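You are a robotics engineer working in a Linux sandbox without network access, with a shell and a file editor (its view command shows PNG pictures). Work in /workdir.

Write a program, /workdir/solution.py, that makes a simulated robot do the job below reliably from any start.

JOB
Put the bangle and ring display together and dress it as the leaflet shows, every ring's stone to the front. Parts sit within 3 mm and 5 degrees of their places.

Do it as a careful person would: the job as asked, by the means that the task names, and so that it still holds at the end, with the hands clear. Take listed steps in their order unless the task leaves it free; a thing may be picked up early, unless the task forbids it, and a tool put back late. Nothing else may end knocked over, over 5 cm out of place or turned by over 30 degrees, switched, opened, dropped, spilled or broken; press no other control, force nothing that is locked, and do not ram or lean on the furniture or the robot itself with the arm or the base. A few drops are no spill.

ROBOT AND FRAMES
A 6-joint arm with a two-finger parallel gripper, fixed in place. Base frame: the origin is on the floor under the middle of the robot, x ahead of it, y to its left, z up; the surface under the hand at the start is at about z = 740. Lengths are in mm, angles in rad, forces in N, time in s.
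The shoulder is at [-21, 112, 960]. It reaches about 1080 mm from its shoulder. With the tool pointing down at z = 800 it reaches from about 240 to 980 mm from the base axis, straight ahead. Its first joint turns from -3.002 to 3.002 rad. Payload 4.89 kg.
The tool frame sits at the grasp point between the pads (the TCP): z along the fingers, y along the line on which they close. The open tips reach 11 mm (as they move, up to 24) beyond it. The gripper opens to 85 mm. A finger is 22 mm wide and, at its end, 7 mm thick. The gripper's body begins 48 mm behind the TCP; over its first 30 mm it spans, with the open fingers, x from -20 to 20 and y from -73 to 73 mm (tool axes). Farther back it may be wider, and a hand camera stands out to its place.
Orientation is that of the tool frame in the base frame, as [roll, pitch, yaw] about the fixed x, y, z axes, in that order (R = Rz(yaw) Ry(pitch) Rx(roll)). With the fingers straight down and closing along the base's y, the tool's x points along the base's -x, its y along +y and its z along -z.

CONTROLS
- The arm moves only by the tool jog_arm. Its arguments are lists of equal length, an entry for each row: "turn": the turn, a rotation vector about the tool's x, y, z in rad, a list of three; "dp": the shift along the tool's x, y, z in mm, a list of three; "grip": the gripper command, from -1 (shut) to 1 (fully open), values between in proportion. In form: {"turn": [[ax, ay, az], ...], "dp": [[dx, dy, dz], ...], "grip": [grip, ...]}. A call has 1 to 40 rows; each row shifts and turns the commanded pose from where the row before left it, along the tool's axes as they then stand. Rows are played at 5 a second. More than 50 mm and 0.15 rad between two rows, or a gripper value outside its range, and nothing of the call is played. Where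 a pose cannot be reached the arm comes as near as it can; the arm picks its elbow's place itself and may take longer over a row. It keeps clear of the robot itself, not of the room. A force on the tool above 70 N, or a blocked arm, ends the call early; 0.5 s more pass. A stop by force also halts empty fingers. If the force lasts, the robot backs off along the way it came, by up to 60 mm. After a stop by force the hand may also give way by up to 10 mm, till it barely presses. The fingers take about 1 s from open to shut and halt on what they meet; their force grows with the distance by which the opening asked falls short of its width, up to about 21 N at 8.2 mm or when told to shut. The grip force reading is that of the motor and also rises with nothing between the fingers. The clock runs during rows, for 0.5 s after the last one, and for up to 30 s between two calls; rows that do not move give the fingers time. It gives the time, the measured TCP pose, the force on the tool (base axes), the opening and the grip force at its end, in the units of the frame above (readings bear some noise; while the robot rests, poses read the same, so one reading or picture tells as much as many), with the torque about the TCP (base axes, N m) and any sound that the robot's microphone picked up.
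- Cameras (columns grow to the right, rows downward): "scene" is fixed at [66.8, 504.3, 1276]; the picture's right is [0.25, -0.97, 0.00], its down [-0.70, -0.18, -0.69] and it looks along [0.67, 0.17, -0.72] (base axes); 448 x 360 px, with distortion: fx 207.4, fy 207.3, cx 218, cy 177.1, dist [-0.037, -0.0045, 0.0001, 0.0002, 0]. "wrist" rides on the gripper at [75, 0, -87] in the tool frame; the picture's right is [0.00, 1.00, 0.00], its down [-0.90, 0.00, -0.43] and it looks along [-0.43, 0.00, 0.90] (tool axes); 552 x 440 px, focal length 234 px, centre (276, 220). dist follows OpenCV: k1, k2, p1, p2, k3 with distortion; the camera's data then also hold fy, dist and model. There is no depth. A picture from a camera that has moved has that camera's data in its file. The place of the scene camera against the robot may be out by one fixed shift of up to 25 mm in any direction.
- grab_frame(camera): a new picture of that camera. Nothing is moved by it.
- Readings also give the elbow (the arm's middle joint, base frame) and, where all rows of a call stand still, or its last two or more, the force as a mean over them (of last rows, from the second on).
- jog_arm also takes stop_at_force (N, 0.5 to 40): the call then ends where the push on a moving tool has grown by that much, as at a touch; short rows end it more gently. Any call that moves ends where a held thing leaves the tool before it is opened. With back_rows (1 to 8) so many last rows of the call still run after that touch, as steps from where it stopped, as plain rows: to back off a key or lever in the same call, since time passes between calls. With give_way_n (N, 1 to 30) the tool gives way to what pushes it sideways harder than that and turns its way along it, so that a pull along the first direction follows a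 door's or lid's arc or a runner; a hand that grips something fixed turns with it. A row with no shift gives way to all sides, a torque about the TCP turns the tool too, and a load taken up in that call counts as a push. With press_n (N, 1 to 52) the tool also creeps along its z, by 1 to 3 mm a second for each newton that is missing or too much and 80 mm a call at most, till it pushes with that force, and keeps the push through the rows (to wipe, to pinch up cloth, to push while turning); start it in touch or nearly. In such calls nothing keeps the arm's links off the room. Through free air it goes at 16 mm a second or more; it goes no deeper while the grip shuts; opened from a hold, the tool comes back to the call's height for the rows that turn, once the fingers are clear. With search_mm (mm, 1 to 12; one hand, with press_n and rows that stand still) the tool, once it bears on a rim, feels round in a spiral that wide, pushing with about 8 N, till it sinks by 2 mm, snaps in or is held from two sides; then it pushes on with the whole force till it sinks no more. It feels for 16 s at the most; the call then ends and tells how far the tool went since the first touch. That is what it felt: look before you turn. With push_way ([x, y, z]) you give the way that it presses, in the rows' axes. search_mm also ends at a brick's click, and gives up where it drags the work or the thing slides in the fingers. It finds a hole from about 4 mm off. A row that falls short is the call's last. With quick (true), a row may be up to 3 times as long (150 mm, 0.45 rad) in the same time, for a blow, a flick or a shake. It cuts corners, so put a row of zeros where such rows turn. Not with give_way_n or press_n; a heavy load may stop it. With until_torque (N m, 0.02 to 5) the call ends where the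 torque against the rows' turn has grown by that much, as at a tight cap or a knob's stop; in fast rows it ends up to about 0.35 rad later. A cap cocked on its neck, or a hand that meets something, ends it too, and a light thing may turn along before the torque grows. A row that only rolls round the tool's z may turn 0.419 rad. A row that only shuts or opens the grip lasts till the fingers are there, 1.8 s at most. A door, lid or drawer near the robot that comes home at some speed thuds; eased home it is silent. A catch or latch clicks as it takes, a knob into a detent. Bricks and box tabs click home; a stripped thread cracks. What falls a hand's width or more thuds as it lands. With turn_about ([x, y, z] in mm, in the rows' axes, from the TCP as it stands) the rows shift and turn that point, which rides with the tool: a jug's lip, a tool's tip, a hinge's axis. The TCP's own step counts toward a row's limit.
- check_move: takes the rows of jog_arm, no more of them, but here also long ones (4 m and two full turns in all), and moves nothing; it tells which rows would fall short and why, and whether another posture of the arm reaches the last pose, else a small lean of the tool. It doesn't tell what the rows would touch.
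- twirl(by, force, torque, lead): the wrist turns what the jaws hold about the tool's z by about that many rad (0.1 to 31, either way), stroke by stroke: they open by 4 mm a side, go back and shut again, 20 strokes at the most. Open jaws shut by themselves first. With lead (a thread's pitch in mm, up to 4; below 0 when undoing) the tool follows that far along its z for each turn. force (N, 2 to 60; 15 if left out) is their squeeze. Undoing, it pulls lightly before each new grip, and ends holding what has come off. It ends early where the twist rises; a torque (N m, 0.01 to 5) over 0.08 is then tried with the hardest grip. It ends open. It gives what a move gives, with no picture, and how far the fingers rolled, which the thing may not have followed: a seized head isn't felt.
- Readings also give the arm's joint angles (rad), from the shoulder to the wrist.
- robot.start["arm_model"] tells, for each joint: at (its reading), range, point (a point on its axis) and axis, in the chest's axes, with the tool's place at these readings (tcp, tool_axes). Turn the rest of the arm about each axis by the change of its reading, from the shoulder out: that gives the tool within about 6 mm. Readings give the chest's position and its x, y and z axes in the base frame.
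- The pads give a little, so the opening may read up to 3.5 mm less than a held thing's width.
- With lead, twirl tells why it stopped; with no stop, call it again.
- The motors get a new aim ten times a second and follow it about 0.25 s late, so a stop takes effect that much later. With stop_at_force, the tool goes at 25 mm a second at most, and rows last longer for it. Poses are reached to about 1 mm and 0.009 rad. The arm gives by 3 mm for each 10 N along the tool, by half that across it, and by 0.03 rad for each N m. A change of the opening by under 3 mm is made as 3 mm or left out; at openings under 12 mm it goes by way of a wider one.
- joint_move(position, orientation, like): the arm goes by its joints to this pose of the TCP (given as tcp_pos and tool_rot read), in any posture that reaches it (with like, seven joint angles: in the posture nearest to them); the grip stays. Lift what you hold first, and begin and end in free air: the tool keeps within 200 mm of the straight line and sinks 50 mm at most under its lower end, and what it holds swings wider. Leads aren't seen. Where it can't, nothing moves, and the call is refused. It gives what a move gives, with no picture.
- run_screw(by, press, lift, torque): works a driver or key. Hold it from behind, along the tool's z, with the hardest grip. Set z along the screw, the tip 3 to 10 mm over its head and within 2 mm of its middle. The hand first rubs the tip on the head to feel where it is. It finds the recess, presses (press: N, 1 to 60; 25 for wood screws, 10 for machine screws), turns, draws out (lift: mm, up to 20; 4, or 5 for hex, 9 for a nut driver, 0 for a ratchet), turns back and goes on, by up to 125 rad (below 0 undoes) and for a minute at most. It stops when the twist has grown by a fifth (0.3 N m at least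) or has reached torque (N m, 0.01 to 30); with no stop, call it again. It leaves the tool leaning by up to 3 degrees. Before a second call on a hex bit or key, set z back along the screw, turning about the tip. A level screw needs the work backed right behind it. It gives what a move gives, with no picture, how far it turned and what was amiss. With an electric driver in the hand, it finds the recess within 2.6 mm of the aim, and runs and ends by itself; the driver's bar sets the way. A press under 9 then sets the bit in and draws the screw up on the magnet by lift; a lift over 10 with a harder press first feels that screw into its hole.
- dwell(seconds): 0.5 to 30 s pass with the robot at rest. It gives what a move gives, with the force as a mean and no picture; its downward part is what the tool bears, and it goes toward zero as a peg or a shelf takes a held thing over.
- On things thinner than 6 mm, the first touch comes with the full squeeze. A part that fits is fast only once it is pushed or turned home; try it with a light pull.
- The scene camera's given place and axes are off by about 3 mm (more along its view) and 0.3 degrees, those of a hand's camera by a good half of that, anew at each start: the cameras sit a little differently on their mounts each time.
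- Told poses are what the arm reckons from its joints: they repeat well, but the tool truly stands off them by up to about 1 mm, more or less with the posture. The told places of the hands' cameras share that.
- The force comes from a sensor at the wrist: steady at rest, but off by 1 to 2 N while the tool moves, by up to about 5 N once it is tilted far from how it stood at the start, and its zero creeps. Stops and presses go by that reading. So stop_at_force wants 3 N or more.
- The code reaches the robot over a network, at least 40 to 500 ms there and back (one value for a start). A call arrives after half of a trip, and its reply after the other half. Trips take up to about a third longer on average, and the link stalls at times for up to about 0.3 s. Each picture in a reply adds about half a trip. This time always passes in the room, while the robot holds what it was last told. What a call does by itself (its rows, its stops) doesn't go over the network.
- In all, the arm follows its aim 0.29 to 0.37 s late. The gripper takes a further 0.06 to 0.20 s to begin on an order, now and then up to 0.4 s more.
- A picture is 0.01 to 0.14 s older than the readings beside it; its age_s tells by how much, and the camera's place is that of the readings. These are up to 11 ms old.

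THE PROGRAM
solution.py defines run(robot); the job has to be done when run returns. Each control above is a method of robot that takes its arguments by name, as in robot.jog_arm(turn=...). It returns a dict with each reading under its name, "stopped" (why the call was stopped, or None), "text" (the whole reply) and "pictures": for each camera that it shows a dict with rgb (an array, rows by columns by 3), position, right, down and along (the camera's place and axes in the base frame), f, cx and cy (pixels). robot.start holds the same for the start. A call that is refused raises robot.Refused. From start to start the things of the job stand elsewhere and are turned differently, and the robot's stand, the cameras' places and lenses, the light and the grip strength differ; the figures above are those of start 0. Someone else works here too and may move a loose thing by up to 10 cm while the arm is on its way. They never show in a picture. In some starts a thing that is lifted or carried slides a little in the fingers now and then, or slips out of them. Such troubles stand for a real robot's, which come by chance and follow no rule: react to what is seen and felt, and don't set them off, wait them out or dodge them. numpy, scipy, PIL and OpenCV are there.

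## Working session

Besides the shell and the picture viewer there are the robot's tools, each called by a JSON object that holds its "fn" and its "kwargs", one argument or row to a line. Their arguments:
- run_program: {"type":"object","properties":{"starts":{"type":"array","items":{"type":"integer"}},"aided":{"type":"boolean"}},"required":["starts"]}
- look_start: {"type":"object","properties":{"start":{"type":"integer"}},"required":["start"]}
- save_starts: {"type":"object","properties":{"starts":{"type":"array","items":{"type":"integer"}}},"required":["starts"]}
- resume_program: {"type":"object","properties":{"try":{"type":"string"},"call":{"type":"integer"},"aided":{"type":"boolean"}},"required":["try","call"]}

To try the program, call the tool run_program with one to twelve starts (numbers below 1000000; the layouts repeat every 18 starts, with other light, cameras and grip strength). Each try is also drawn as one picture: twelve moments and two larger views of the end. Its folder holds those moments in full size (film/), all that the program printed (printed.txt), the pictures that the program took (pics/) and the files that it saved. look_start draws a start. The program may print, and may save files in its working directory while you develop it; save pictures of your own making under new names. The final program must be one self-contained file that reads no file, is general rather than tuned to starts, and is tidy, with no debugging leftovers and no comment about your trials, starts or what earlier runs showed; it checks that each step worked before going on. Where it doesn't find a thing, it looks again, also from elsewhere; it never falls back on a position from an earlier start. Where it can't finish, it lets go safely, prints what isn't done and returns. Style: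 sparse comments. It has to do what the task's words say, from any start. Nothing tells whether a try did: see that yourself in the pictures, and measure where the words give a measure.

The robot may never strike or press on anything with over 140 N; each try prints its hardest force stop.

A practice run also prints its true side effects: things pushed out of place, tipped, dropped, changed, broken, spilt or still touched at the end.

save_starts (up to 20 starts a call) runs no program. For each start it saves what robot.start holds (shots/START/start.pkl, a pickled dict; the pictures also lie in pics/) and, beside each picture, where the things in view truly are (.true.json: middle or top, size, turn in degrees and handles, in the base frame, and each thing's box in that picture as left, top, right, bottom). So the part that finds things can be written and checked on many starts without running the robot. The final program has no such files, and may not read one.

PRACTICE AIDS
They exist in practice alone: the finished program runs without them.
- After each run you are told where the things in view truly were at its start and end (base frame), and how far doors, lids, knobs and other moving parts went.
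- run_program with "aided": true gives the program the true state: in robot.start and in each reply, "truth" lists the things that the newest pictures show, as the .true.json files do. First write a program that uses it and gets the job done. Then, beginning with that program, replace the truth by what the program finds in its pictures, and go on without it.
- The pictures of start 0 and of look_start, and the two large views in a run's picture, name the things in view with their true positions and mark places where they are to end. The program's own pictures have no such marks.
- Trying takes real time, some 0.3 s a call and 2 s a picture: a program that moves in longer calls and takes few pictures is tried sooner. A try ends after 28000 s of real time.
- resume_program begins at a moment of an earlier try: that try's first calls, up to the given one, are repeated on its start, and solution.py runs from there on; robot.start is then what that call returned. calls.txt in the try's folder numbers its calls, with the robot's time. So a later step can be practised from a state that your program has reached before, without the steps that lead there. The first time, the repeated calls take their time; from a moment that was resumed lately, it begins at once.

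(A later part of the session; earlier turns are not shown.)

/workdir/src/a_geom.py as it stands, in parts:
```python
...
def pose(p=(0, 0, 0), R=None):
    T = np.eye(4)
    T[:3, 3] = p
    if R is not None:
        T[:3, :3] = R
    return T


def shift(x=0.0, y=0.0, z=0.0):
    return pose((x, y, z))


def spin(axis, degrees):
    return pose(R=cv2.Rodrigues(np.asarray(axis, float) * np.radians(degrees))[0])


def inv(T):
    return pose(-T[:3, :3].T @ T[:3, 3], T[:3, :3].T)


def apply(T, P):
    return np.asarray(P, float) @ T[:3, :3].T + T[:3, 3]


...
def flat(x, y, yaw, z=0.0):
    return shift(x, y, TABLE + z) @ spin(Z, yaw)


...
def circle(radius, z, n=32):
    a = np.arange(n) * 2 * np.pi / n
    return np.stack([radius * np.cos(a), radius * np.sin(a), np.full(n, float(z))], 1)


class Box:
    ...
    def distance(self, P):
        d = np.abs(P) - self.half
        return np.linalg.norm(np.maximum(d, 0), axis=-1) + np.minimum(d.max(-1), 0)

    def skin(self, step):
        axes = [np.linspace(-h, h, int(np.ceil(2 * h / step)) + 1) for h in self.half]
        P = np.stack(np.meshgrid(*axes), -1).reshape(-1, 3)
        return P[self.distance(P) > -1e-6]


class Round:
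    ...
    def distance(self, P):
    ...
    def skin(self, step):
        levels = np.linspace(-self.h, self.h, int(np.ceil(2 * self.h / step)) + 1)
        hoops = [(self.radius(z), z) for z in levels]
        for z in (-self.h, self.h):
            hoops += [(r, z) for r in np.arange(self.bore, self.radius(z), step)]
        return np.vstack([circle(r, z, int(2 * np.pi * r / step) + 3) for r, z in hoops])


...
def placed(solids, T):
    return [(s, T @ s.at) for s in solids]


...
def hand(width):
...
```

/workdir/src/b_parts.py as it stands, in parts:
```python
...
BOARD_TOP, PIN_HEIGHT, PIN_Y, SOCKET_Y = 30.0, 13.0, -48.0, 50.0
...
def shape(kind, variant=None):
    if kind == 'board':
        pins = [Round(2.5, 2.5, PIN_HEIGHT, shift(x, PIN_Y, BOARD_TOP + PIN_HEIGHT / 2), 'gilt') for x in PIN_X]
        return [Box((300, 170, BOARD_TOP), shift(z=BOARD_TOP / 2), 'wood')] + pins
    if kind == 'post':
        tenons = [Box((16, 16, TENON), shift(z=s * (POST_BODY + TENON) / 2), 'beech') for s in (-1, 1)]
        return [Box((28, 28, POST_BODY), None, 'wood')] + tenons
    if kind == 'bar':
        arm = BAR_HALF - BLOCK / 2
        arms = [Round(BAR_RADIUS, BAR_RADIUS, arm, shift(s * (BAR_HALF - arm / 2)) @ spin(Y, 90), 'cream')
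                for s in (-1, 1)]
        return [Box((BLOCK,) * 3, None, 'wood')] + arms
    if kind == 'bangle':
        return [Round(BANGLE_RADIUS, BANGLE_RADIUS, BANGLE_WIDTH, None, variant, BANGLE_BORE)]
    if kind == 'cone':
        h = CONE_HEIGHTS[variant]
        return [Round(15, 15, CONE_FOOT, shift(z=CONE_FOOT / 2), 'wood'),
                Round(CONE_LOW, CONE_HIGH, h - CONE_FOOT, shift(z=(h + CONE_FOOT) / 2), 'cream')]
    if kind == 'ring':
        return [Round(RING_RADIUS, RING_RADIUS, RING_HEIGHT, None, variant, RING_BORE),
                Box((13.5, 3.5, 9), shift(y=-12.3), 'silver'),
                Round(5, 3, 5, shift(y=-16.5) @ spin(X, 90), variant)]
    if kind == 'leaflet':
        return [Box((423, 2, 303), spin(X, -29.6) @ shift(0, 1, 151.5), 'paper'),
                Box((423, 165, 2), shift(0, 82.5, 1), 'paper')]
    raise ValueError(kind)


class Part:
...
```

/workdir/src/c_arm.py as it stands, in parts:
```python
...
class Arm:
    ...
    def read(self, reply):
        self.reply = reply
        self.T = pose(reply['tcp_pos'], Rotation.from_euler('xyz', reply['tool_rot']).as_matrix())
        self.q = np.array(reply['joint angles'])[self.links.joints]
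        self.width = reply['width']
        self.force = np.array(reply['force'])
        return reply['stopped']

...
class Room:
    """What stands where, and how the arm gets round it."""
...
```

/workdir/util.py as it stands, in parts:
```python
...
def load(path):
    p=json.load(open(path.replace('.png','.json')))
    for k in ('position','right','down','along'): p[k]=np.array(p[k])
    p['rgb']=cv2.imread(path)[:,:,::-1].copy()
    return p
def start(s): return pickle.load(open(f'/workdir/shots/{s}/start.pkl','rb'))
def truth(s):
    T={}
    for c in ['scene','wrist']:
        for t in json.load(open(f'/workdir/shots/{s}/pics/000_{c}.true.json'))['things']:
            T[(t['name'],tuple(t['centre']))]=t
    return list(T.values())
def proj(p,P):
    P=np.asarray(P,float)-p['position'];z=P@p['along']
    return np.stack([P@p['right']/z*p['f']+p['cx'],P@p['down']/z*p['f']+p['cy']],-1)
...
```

```bash
cd /workdir; ls runs
```

```text
002_start1
003_start0
004_start0
005_start2
006_start0
007_start0
007_start10
007_start12
007_start13
007_start17
007_start4
007_start5
007_start7
```

```bash
cd /workdir
python3 - <<'E'
import cv2,glob,numpy as np
rows=[]
for s in (4,10,13):
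    fs=sorted(glob.glob(f'runs/007_start{s}/pics/*wrist.png'))[1:]
    rows.append(np.hstack([cv2.resize(cv2.imread(f)[:380],None,fx=.9,fy=.9,interpolation=cv2.INTER_AREA) for f in fs[:4]]))
rows.append(np.hstack([cv2.resize(cv2.imread(f)[:380],None,fx=.9,fy=.9,interpolation=cv2.INTER_AREA) for f in fs[4:]]))
cv2.imwrite('v/a.png',np.vstack(rows))
E
```

```text
(no output)
```

View /workdir/v/a.png

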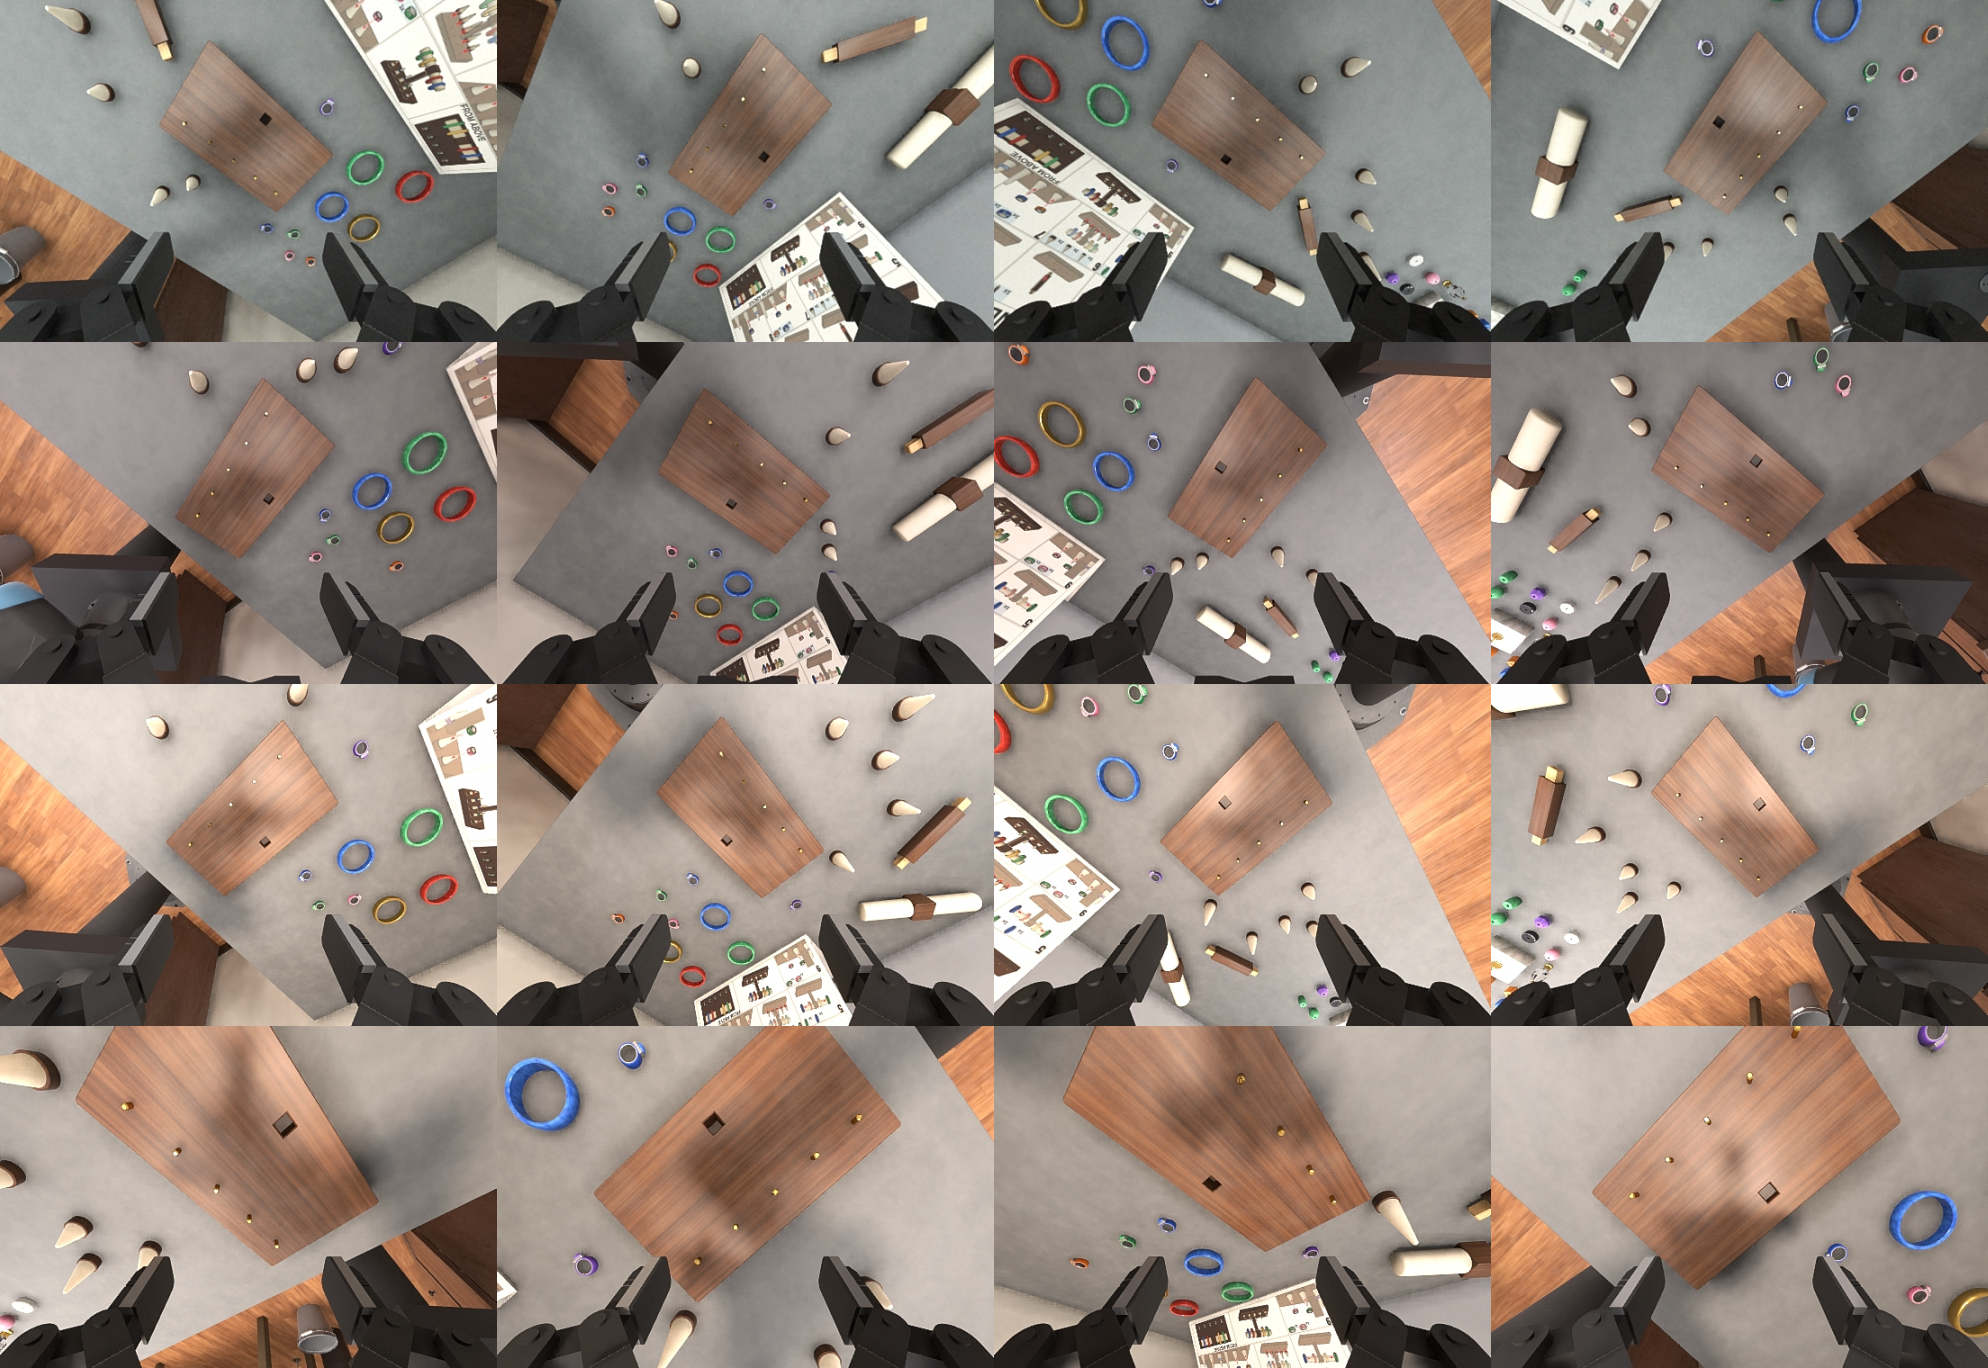

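```bash
cd /workdir; cat > devlib.py <<'E'
from util import *
import glob,re,os,time
for f in sorted(glob.glob('/workdir/src/*.py')): exec(compile(open(f).read(),f,'exec'))
NAMES={'jade':'green','gilt':'gilt','carnelian':'red','lapis':'blue'}
def true_part(t):
    n=t['name'];c=t['centre'];y=t['yaw']
    if n=='display board': return Part('board',None,flat(c[0],c[1],y))
    if n=='square post': return Part('post',None,flat(c[0],c[1],y,14)@spin(X,90))
    if n=='bangle bar': return Part('bar',None,flat(c[0],c[1],y,23))
    if n.endswith(' bangle'): return Part('bangle',NAMES[n.split()[0]],flat(c[0],c[1],y,7.5))
    if n.endswith('cone'): return Part('cone',n.split()[0],flat(c[0],c[1],y))
    if n.endswith('enamel ring'): return Part('ring',n.split()[0],flat(c[0],c[1],y,4.5)@shift(y=3.9))
def true_parts(s): return [p for p in map(true_part,truth(s%18)) if p]
def pics(run,cam='wrist'): return [load(f) for f in sorted(glob.glob(f'/workdir/runs/{run}/pics/*{cam}.png'))]
E
cat > t_col.py <<'E'
from devlib import *
D={}
for s in (0,4,5,7,10,12,13,17):
    parts=true_parts(s); Ws=[]
    for p in pics(f'007_start{s}'):
        rgb=p['rgb'].astype(float)
        b=[x for x in parts if x.kind=='board'][0]
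        def samp(P):
            if ((P-p['position'])@p['along']).min()<20: return np.zeros((0,3))
            uv=np.round(proj(p,P)).astype(int); ok=(uv[:,0]>0)&(uv[:,0]<551)&(uv[:,1]>0)&(uv[:,1]<245)
            return rgb[uv[ok,1],uv[ok,0]]
        l=np.log(rgb[:245].reshape(-1,3)+4); c=l[:,[0,2]]-l[:,[1]]; ok=(np.abs(c).max(1)<.15)&(l[:,1]>3.9)
        W=np.median(rgb[:245].reshape(-1,3)[ok],0); Ws.append(W.round().astype(int).tolist())
        def add(k,v): D.setdefault(k,[]).append(np.log((v+4)/(W+4)))
        for q in parts:
            if q.kind=='board': add('board',samp(apply(q.T,np.random.uniform([-140,-30,30],[140,30,30],(60,3)))))
            if q.kind=='post': add('post',samp(apply(q.T,np.random.uniform([-8,12,-50],[8,14,50],(30,3)))));add('beech',samp(apply(q.T,[[0,6,73],[0,6,-73]])))
            if q.kind=='bar': add('bar',samp(apply(q.T,np.random.uniform([40,-10,10],[110,10,20],(30,3)))));add('block',samp(apply(q.T,np.random.uniform([-15,-15,23],[15,15,23],(20,3)))))
            if q.kind=='cone': add('cone',samp(apply(q.T,np.random.uniform([-3,-3,24],[3,3,35],(10,3)))))
            if q.kind=='bangle': add('b'+q.variant,samp(apply(q.T,circle(33.5,3))))
            if q.kind=='ring': add('r'+q.variant,samp(apply(q.T,circle(10.5,2,16))))
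        add('table',rgb[:245].reshape(-1,3)[ok][::200])
    print(s,Ws)
im=np.full((900,1800,3),255,np.uint8)
cols={'board':(0,60,120),'post':(0,0,0),'block':(0,0,0),'beech':(200,200,0),'bar':(255,0,255),'cone':(255,150,255),'table':(150,150,150),'bgilt':(0,200,230),'bred':(0,0,255),'bgreen':(0,160,0),'bblue':(255,0,0),'rorange':(0,130,255),'rblue':(255,150,100),'rpurple':(150,0,120),'rgreen':(100,255,100)}
for k,v in D.items():
    v=np.vstack(v);a=v[:,0]-v[:,1];b=v[:,2]-v[:,1];L=v.mean(1)
    print(k,*[np.percentile(x,[5,50,95]).round(2) for x in (a,b,L)])
    for i in np.random.permutation(len(v))[:500]:
        cv2.circle(im,(int(400+a[i]*300),int(450-b[i]*300)),1,cols[k],-1)
        cv2.circle(im,(int(1300+(a[i]-b[i])*350),int(400-L[i]*400)),1,cols[k],-1)
cv2.imwrite('v/a.png',im)
E
python3 t_col.py
```

```text
0 [[115, 120, 124], [124, 130, 134], [122, 129, 134], [113, 120, 124], [113, 120, 124], [132, 136, 140], [117, 125, 130], [117, 124, 129], [138, 141, 144]]
4 [[127, 132, 129], [155, 156, 152], [131, 136, 132], [133, 133, 130], [125, 129, 126], [125, 128, 123], [129, 133, 129], [125, 130, 128], [139, 138, 131]]
5 [[144, 144, 137], [130, 130, 124], [139, 138, 133], [138, 138, 132], [129, 127, 122], [128, 128, 123], [120, 120, 115], [138, 138, 133], [147, 147, 141]]
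7 [[151, 145, 143], [157, 152, 151], [145, 141, 140], [140, 136, 135], [157, 152, 150], [136, 131, 130], [138, 133, 132], [133, 128, 127], [145, 141, 141]]
10 [[124, 117, 115], [135, 129, 127], [133, 125, 123], [131, 125, 123], [132, 125, 123], [129, 123, 121], [116, 111, 109], [123, 117, 116], [139, 133, 131]]
12 [[136, 140, 136], [127, 129, 127], [117, 122, 120], [129, 131, 127], [108, 112, 111], [114, 115, 113], [105, 109, 106], [103, 108, 107], [122, 121, 115]]
13 [[187, 173, 162], [202, 190, 180], [180, 169, 160], [185, 173, 163], [188, 177, 168], [182, 171, 161], [178, 167, 156], [168, 158, 149], [183, 172, 163]]
17 [[109, 105, 104], [129, 124, 122], [116, 112, 110], [122, 118, 116], [107, 104, 102], [114, 110, 109], [110, 106, 104], [105, 102, 100], [124, 119, 118]]
board [0.15 0.23 0.32] [-0.23 -0.14 -0.07] [-0.57 -0.27  0.06]
post [0.18 0.24 0.31] [-0.22 -0.15 -0.1 ] [-0.3  -0.09  0.07]
beech [-0.06  0.1   0.19] [-0.31 -0.27 -0.18] [0.31 0.48 0.56]
bar [-0.05  0.05  0.06] [-0.1  -0.08  0.  ] [0.47 0.66 0.72]
block [0.22 0.29 0.35] [-0.26 -0.19 -0.13] [-0.46 -0.29 -0.09]
bgreen [-0.85 -0.6  -0.36] [-0.46 -0.33 -0.22] [-0.86 -0.16  0.23]
bgilt [0.07 0.21 0.31] [-1.02 -0.56 -0.15] [-1.03 -0.41  0.15]
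bred [0.64 1.04 1.48] [-0.34 -0.15 -0.05] [-1.37 -0.61 -0.19]
bblue [-0.71 -0.45 -0.18] [0.32 0.58 0.76] [-0.93 -0.27  0.1 ]
cone [0.03 0.06 0.08] [-0.13 -0.11 -0.09] [0.11 0.27 0.52]
rorange [0.03 0.27 0.68] [-0.73 -0.14 -0.01] [-0.91 -0.17  0.27]
rblue [-0.44 -0.03  0.02] [0.01 0.17 0.79] [-0.95 -0.16  0.42]
rpurple [-0.    0.06  0.35] [0.04 0.18 0.81] [-0.75 -0.15  0.4 ]
rgreen [-0.76 -0.13  0.  ] [-0.44 -0.12 -0.02] [-0.92 -0.18  0.32]
table [-0.04 -0.    0.08] [-0.07  0.    0.03] [-0.33 -0.    0.23]
```

View /workdir/v/a.png

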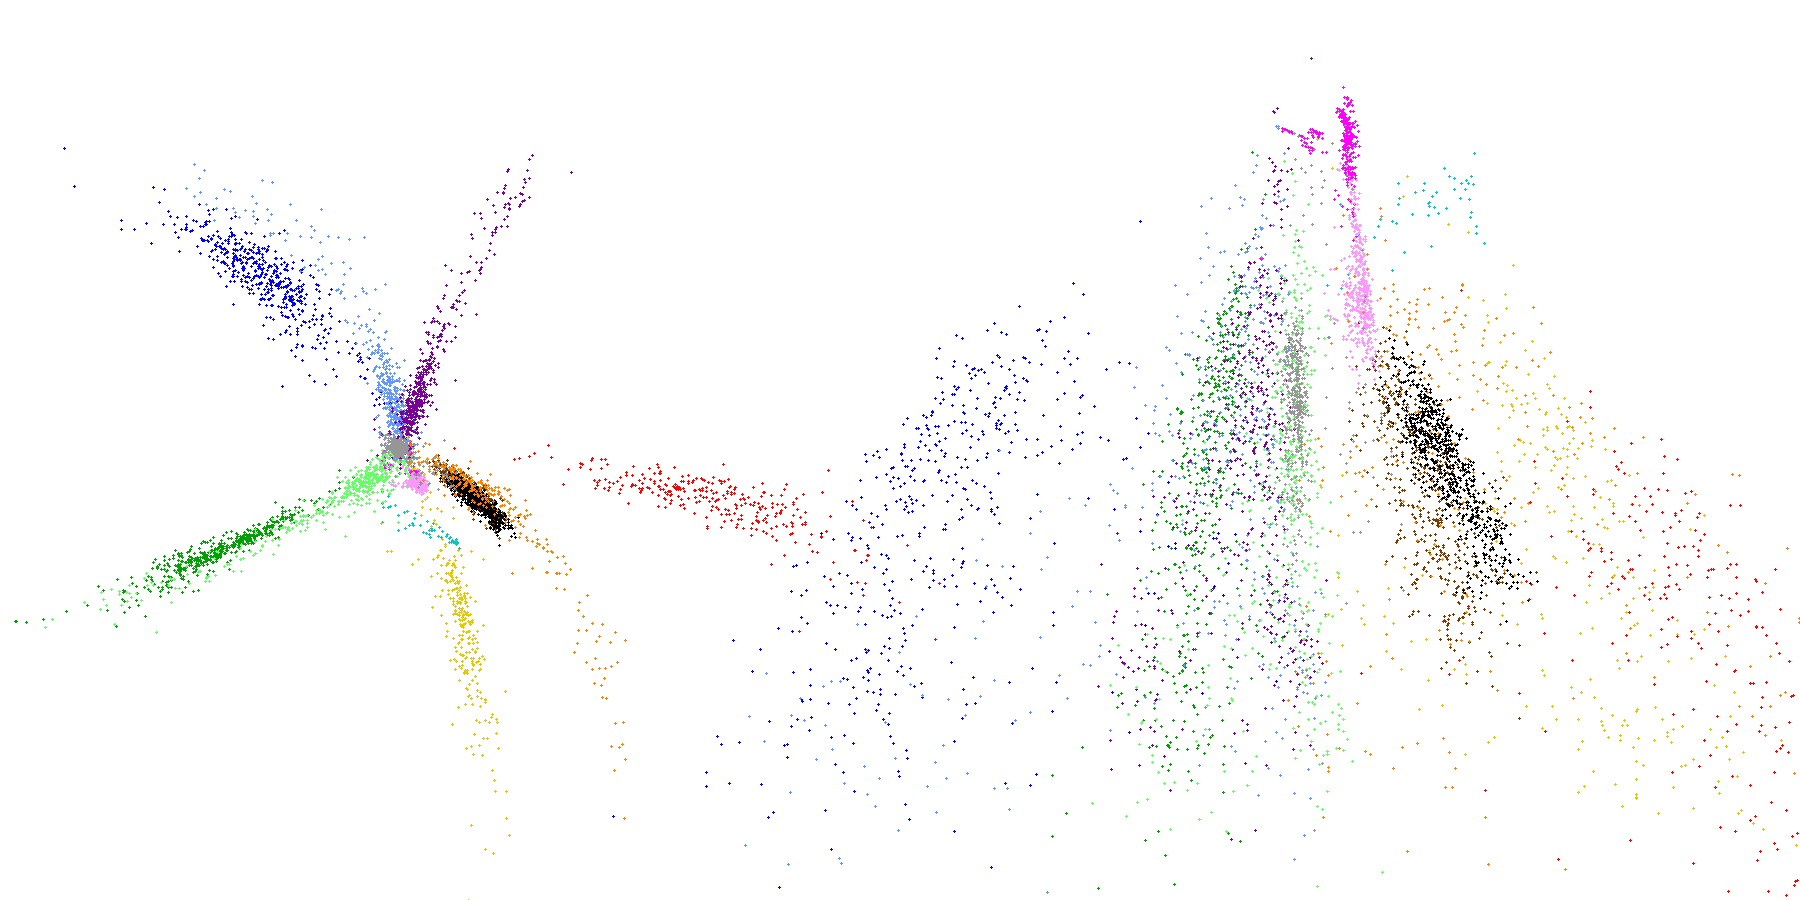

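```bash
cd /workdir; cat > src/d_vision.py <<'E'


# ---------------------------------------------------------------- pictures

# Hue and its half range in the plane of (log R/G, log B/G), and the strengths where a colour begins and is sure.
COLOURS = {'wood': (-33, 22, 0.08, 0.17), 'beech': (-75, 32, 0.12, 0.22), 'gilt': (-72, 20, 0.2, 0.42),
           'red': (-8, 16, 0.35, 0.65), 'green': (-152, 35, 0.06, 0.3), 'blue': (120, 30, 0.08, 0.35),
           'orange': (-41, 20, 0.15, 0.55), 'purple': (66, 27, 0.07, 0.3), 'pink': (14, 27, 0.07, 0.22),
           'cream': (-62, 30, 0.04, 0.085)}


def ramp(v, low, high):
    return np.clip((v - low) / (high - low), 0, 1)


def sample(image, uv):
    rows = uv.reshape(-1, 1, 2).astype(np.float32)
    parts = [cv2.remap(image, rows[i:i + 30000], None, cv2.INTER_LINEAR, borderMode=cv2.BORDER_CONSTANT)
             for i in range(0, len(rows), 30000)]
    return np.concatenate(parts).reshape(uv.shape[:-1] + image.shape[2:])


def table_grey(pictures):
    """The commonest near-neutral colour, which is the table's."""
    rgb = np.vstack([cv2.blur(p['rgb'], (5, 5))[::4, ::4].reshape(-1, 3) for p in pictures]) + 4.0
    rgb = rgb[(rgb[:, 1] > 0.6 * np.percentile(rgb[:, 1], 60)) & (rgb.max(1) < 250)]
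    tint = np.log(rgb[:, [0, 2]] / rgb[:, [1]])
    centre = np.zeros(2)
    for radius in (0.2, 0.12, 0.08, 0.05, 0.04):
        near = np.linalg.norm(tint - centre, axis=1) < radius
        if near.any():
            centre, grey = np.median(tint[near], axis=0), np.median(rgb[near, 1])
    return grey * np.exp([centre[0], 0, centre[1]])


class View:
    """One picture with its camera; the hand is masked out of the wrist camera's."""

    def __init__(self, picture, grey, tool=None, width=None):
        self.f, self.centre = picture['f'], np.array([picture['cx'], picture['cy']])
        rgb = picture['rgb']
        if picture.get('dist') is not None:
            K = np.array([[self.f, 0, self.centre[0]], [0, self.f, self.centre[1]], [0, 0, 1]])
            lens = K.copy()
            lens[1, 1] = picture.get('fy', self.f)
            rgb = cv2.undistort(rgb, lens, np.array(picture['dist'], float), None, K)
        self.rgb = rgb.astype(np.float32)
        axes = Rotation.from_matrix(np.array([picture[k] for k in ('right', 'down', 'along')]).T)
        self.told = self.camera = pose(picture['position'], axes.as_matrix())
        self.tool, self.width = tool, width
        level = np.log((cv2.GaussianBlur(self.rgb, (0, 0), 0.6) + 4) / grey.astype(np.float32))
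        a, b = level[..., 0] - level[..., 1], level[..., 2] - level[..., 1]
        self.light, self.strength, self.hue = level.mean(2), np.hypot(a, b), np.degrees(np.arctan2(b, a))
        self.maps = {}
        self.open = np.zeros(rgb.shape[:2], np.float32)
        self.open[2:-2, 2:-2] = 1
        if tool is not None:
            self.open *= 1 - self.cover(placed(hand(int(round(width)))[:-2], tool), 3)

    def pixels(self, Q):
        return Q[..., :2] / np.maximum(Q[..., 2:], 1.0) * self.f + self.centre

    def project(self, P):
        Q = apply(inv(self.camera), P)
        return np.where(Q[..., 2:] > 20, self.pixels(Q), -99.0)

    def on_level(self, uv, z):
        uv = np.asarray(uv, float)
        rays = np.concatenate([(uv - self.centre) / self.f, np.ones(uv.shape[:-1] + (1,))], -1) @ self.camera[:3, :3].T
        return self.camera[:3, 3] + rays * (z - self.camera[2, 3]) / np.minimum(rays[..., 2:], -1e-3)

    def cover(self, solids, grow=0):
        mask = np.zeros(self.rgb.shape[:2], np.uint8)
        for s, T in solids:
            Q = apply(inv(self.camera) @ T, s.corners)
            if Q[:, 2].min() < 10:
                Q = apply(inv(self.camera) @ T, s.skin(s.reach / 8))
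                Q = Q[Q[:, 2] > 10]
            if len(Q) > 2:
                cv2.fillConvexPoly(mask, cv2.convexHull(np.round(self.pixels(Q)).astype(np.int32)), 1)
        return cv2.dilate(mask, np.ones((2 * grow + 1,) * 2, np.uint8))

    def colour(self, name):
        """How surely each pixel shows the named material."""
        if name not in self.maps:
            light, strength = self.light, self.strength
            if name == 'black':
                sure = ramp(-light, 0.2, 0.55)
            elif name == 'paper':
                sure = ramp(light, 0.15, 0.33) * ramp(-strength, -0.3, -0.18)
            else:
                hue, spread, low, high = COLOURS[name]
                off = np.abs((self.hue - hue + 180) % 360 - 180)
                sure = ramp(-off, -spread, -0.6 * spread) * ramp(strength, low, high)
                if name == 'wood':
                    sure *= ramp(-light, -0.4, -0.2) * ramp(-strength, -0.9, -0.65)
                elif name == 'beech':
                    sure *= ramp(light, -0.45, -0.15)
                elif name == 'cream':
                    sure = np.maximum(sure * ramp(light, -0.55, -0.3), np.maximum(
                        ramp(light, 0.35, 0.5), ramp(self.rgb.min(2), 225, 245))) * ramp(-strength, -0.27, -0.2)
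            self.maps[name] = sure.astype(np.float32)
        return self.maps[name]


# ---------------------------------------------------------------- fitting shapes to pictures

def rim(view, points, C, spacing):
    """Points along the outline of a convex cloud as the view sees it, with their outward normals."""
    uv = view.pixels(apply(C, points))
    order = cv2.convexHull(uv.astype(np.float32), returnPoints=False)[:, 0]
    a, b = order, np.roll(order, -1)
    edge = uv[b] - uv[a]
    length = np.linalg.norm(edge, axis=1) + 1e-9
    ends = np.cumsum(length)
    at = np.linspace(0, ends[-1], int(np.clip(ends[-1] / spacing, 12, 240)), endpoint=False) + 1e-6
    i = np.searchsorted(ends, at).clip(0, len(ends) - 1)
    t = (1 - (ends[i] - at) / length[i])[:, None]
    normal = edge[i][:, ::-1] * (1, -1) / length[i, None]
    normal *= np.sign(np.sum(normal * (uv[a[i]] - uv.mean(0)), axis=1))[:, None]
    return points[a[i]] * (1 - t) + points[b[i]] * t, normal


def outline(view, solids, C, others=(), masked=True):
    """Visible outline points of a shape whose pose in the camera's frame is C, solid by solid."""
    found = []
    for s in solids:
        corners = apply(s.at, s.corners)
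        if s.colour is None or apply(C, corners)[:, 2].min() < 15:
            continue
        P, N = rim(view, corners, C, 2.5)
        if getattr(s, 'bore', 0) > 15:
            hoops = [apply(s.at, circle(s.bore, z)) for z in (-s.h, s.h)]
            for own, other in (hoops, hoops[::-1]):
                H, M = rim(view, own, C, 2.5)
                fence = view.pixels(apply(C, other)).astype(np.float32)
                inside = [cv2.pointPolygonTest(fence, tuple(uv), False) >= 0 for uv in view.pixels(apply(C, H))]
                P, N = np.vstack([P, H[inside]]), np.vstack([N, -M[inside]])
        uv = view.pixels(apply(C, P))
        keep = np.all((uv > 3) & (uv < np.array(view.open.shape[::-1]) - 4), axis=1)
        if masked:
            keep &= sample(view.open, uv) > 0.99
        P, N = P[keep], N[keep]
        if len(P):
            W = apply(view.camera @ C, P)
            towards = view.camera[:3, 3] - W
            towards /= np.linalg.norm(towards, axis=1)[:, None]
            steps = np.cumsum(np.linspace(1.0, 12.0, 36))
            rays = (W[:, None] + towards[:, None] * steps[:, None]).reshape(-1, 3)
            near = placed([o for o in solids if o is not s], view.camera @ C) + list(others)
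            clear = distance(near, rays, 1.0).reshape(len(P), -1).min(1) > -0.25
            if clear.any():
                found.append((s, P[clear], N[clear]))
    return found


def edges(view, colour, uv, normal, radius):
    """How far along each normal the material ends, and how clearly."""
    t = np.arange(-radius - 3, radius + 3.01, 0.5)
    at = uv[:, None] + normal[:, None] * t[:, None]
    along = normal[:, None, ::-1] * (0.7, -0.7)
    rgb = (sample(view.rgb, at + along) + sample(view.rgb, at - along)) / 2
    sure = sample(view.colour(colour), at)
    n = len(t) - 12
    inner = sum(sure[:, k:k + n] for k in (1, 2, 3, 4)) / 4
    outer = sum(sure[:, k:k + n] for k in (8, 9, 10, 11)) / 4
    step = np.linalg.norm(rgb[:, 2:] - rgb[:, :-2], axis=2)
    middle = step[:, 5:5 + n]
    peak = (middle >= step[:, 4:4 + n]) & (middle >= step[:, 6:6 + n])
    clarity = np.maximum(inner - outer, 0) + 0.1 * inner
    merit = peak * clarity * np.sqrt(middle) * np.exp(-0.5 * (t[6:-6] / (radius + 0.5)) ** 2)
    row, best = np.arange(len(uv)), merit.argmax(1)
    left, top, right = (step[row, best + k] for k in (4, 5, 6))
    fine = np.clip(0.25 * (right - left) / np.maximum(2 * top - left - right, 1e-6), -0.25, 0.25)
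    return t[6 + best] + fine, np.minimum(1.6 * clarity[row, best], 1) * ramp(top, 2, 10) * (merit[row, best] > 0)


def solve(sightings, spread, radii, others=()):
    """Finds the parameters x that lay the outlines of sightings(x) on their edges.

    sightings(x) lists (view, solids, pose in the camera's frame, masked); spread is the prior on x.
    """
    spread = np.array(spread, float)
    free = np.flatnonzero(spread)
    x = np.zeros(len(spread))
    for radius in radii:
        marks = []
        for i, (view, solids, C, masked) in enumerate(sightings(x)):
            for s, P, N in outline(view, solids, C, others, masked):
                uv = view.pixels(apply(C, P))
                offset, weight = edges(view, s.colour, uv, N, radius)
                marks.append((i, P, N, np.sum(uv * N, axis=1) + offset, weight))
        if not marks:
            break
        weight = np.concatenate([m[4] for m in marks])

        def misses(x):
            seen = sightings(x)
            return np.concatenate([np.sum(seen[i][0].pixels(apply(seen[i][2], P)) * N, axis=1) - goal
                                   for i, P, N, goal, _ in marks])

        r = misses(x)
        J = np.stack([(misses(x + 0.01 * np.eye(len(x))[k]) - r) / 0.01 for k in free], 1)
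        dx = np.zeros(len(free))
        for scale in (radius, radius / 2, radius / 4, radius / 4):
            w = weight / (1 + ((r + J @ dx) / max(scale, 0.6)) ** 2) ** 2
            prior = 1 / spread[free] ** 2
            dx = -np.linalg.solve(J.T @ (J * w[:, None]) + np.diag(prior), J.T @ (w * r) + prior * x[free])
        x[free] += dx
    return x


def nudge(x):
    """The pose for three shifts in mm and three turns in degrees."""
    return pose(x[:3], cv2.Rodrigues(np.radians(x[3:6]))[0])


ON_TABLE = (30, 30, 0, 0, 0, 25)


def refine(solids, T, views, spread=ON_TABLE, frame=None, radii=(6, 4, 3, 2, 2), others=()):
    """The pose near T that fits the views best; it moves along and about the axes of frame."""
    frame = pose(T[:3, 3]) if frame is None else frame
    rest = inv(frame) @ T
    eyes = [inv(v.camera) @ frame for v in views]

    def sightings(x):
        moved = nudge(x) @ rest
        return [(v, solids, eye @ moved, True) for v, eye in zip(views, eyes)]

    return frame @ nudge(solve(sightings, spread, radii, others)) @ rest


def support(solids, T, views, others=(), slack=1.2):
    """The share of the visible outline that lies on a fitting edge, and the number of points judged."""
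    votes = {}
    for view in views:
        C = inv(view.camera) @ T
        for s, P, N in outline(view, solids, C, others):
            offset, weight = edges(view, s.colour, view.pixels(apply(C, P)), N, 2)
            votes.setdefault(s.colour, []).append(weight * ramp(-np.abs(offset), -slack - 0.6, -slack + 0.4))
    if not votes:
        return 0.0, 0
    votes = [np.concatenate(v) for v in votes.values()]
    return float(np.average([v.mean() for v in votes], weights=[len(v) ** 0.5 for v in votes])), sum(map(len, votes))
E
python3 - <<'E'
s=open('/workdir/src/b_parts.py').read()
s=s.replace("Box((13.5, 3.5, 9), shift(y=-12.3), 'silver')","Box((13.5, 3.5, 9), shift(y=-12.3))")
s=s.replace("shift(x, PIN_Y, BOARD_TOP + PIN_HEIGHT / 2), 'gilt')","shift(x, PIN_Y, BOARD_TOP + PIN_HEIGHT / 2))")
s=s.replace("shift(0, 82.5, 1), 'paper')","shift(0, 82.5, 1))")
open('/workdir/src/b_parts.py','w').write(s)
E
cat >> devlib.py <<'E'
MOUNT=pose((75,0,-87),Rotation.from_matrix(np.array([[0,1,0],[-0.9026,0,-0.4305],[-0.4305,0,0.9026]]).T).as_matrix())
def views_of(ps,width=85,grey=None,mount=None):
    grey=table_grey(ps[:5]) if grey is None else grey
    out=[]
    for p in ps:
        C=pose(p['position'],Rotation.from_matrix(np.array([p['right'],p['down'],p['along']]).T).as_matrix())
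        out.append(View(p,grey,C@inv(MOUNT if mount is None else mount),width))
    return out
def mount_of(s):
    d=start(s);p=d['pictures']['wrist']
    return inv(pose(d['tcp_pos'],Rotation.from_euler('xyz',d['tool_rot']).as_matrix()))@pose(p['position'],Rotation.from_matrix(np.array([p['right'],p['down'],p['along']]).T).as_matrix())
def draw(view,items,k=3,others=(),masked=True):
    im=cv2.resize(view.rgb[:,:,::-1].astype(np.uint8),None,fx=k,fy=k,interpolation=cv2.INTER_CUBIC)
    for solids,T in items:
        C=inv(view.camera)@T
        for s,P,N in outline(view,solids,C,others,masked):
            uv=view.pixels(apply(C,P)); o,w=edges(view,s.colour,uv,N,2)
            for q,oo,ww in zip(uv,o,w):
                cv2.circle(im,tuple(np.round((q+.5)*k-.5).astype(int).tolist()),1,(0,255,0) if ww>.4 and abs(oo)<1.2 else (0,0,255),-1 if k>2 else 0)
    return im
E
cat > t_v1.py <<'E'
from devlib import *
ims=[]
for s,i in ((13,2),(10,0),(4,1)):
    V=views_of(pics(f'007_start{s}')[1:],mount=mount_of(s))
    v=V[i]
    col={'wood':(0,60,140),'beech':(200,200,0),'gilt':(0,200,255),'red':(0,0,255),'green':(0,255,0),'blue':(255,0,0),'orange':(0,128,255),'purple':(200,0,128),'pink':(200,150,255),'cream':(255,255,255)}
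    M=np.stack([v.colour(c) for c in col],-1)
    im=(np.array(list(col.values()))[M.argmax(-1)]*M.max(-1)[...,None]*(0.3+0.7*v.open[...,None])).astype(np.uint8)
    im[v.open<1]+=40
    ims.append(np.hstack([v.rgb[:,:,::-1].astype(np.uint8),im,cv2.cvtColor((v.colour('paper')*255).astype(np.uint8),cv2.COLOR_GRAY2BGR)])[:380])
cv2.imwrite('v/a.png',np.vstack(ims))
E
python3 t_v1.py
```

```text
(no output)
```

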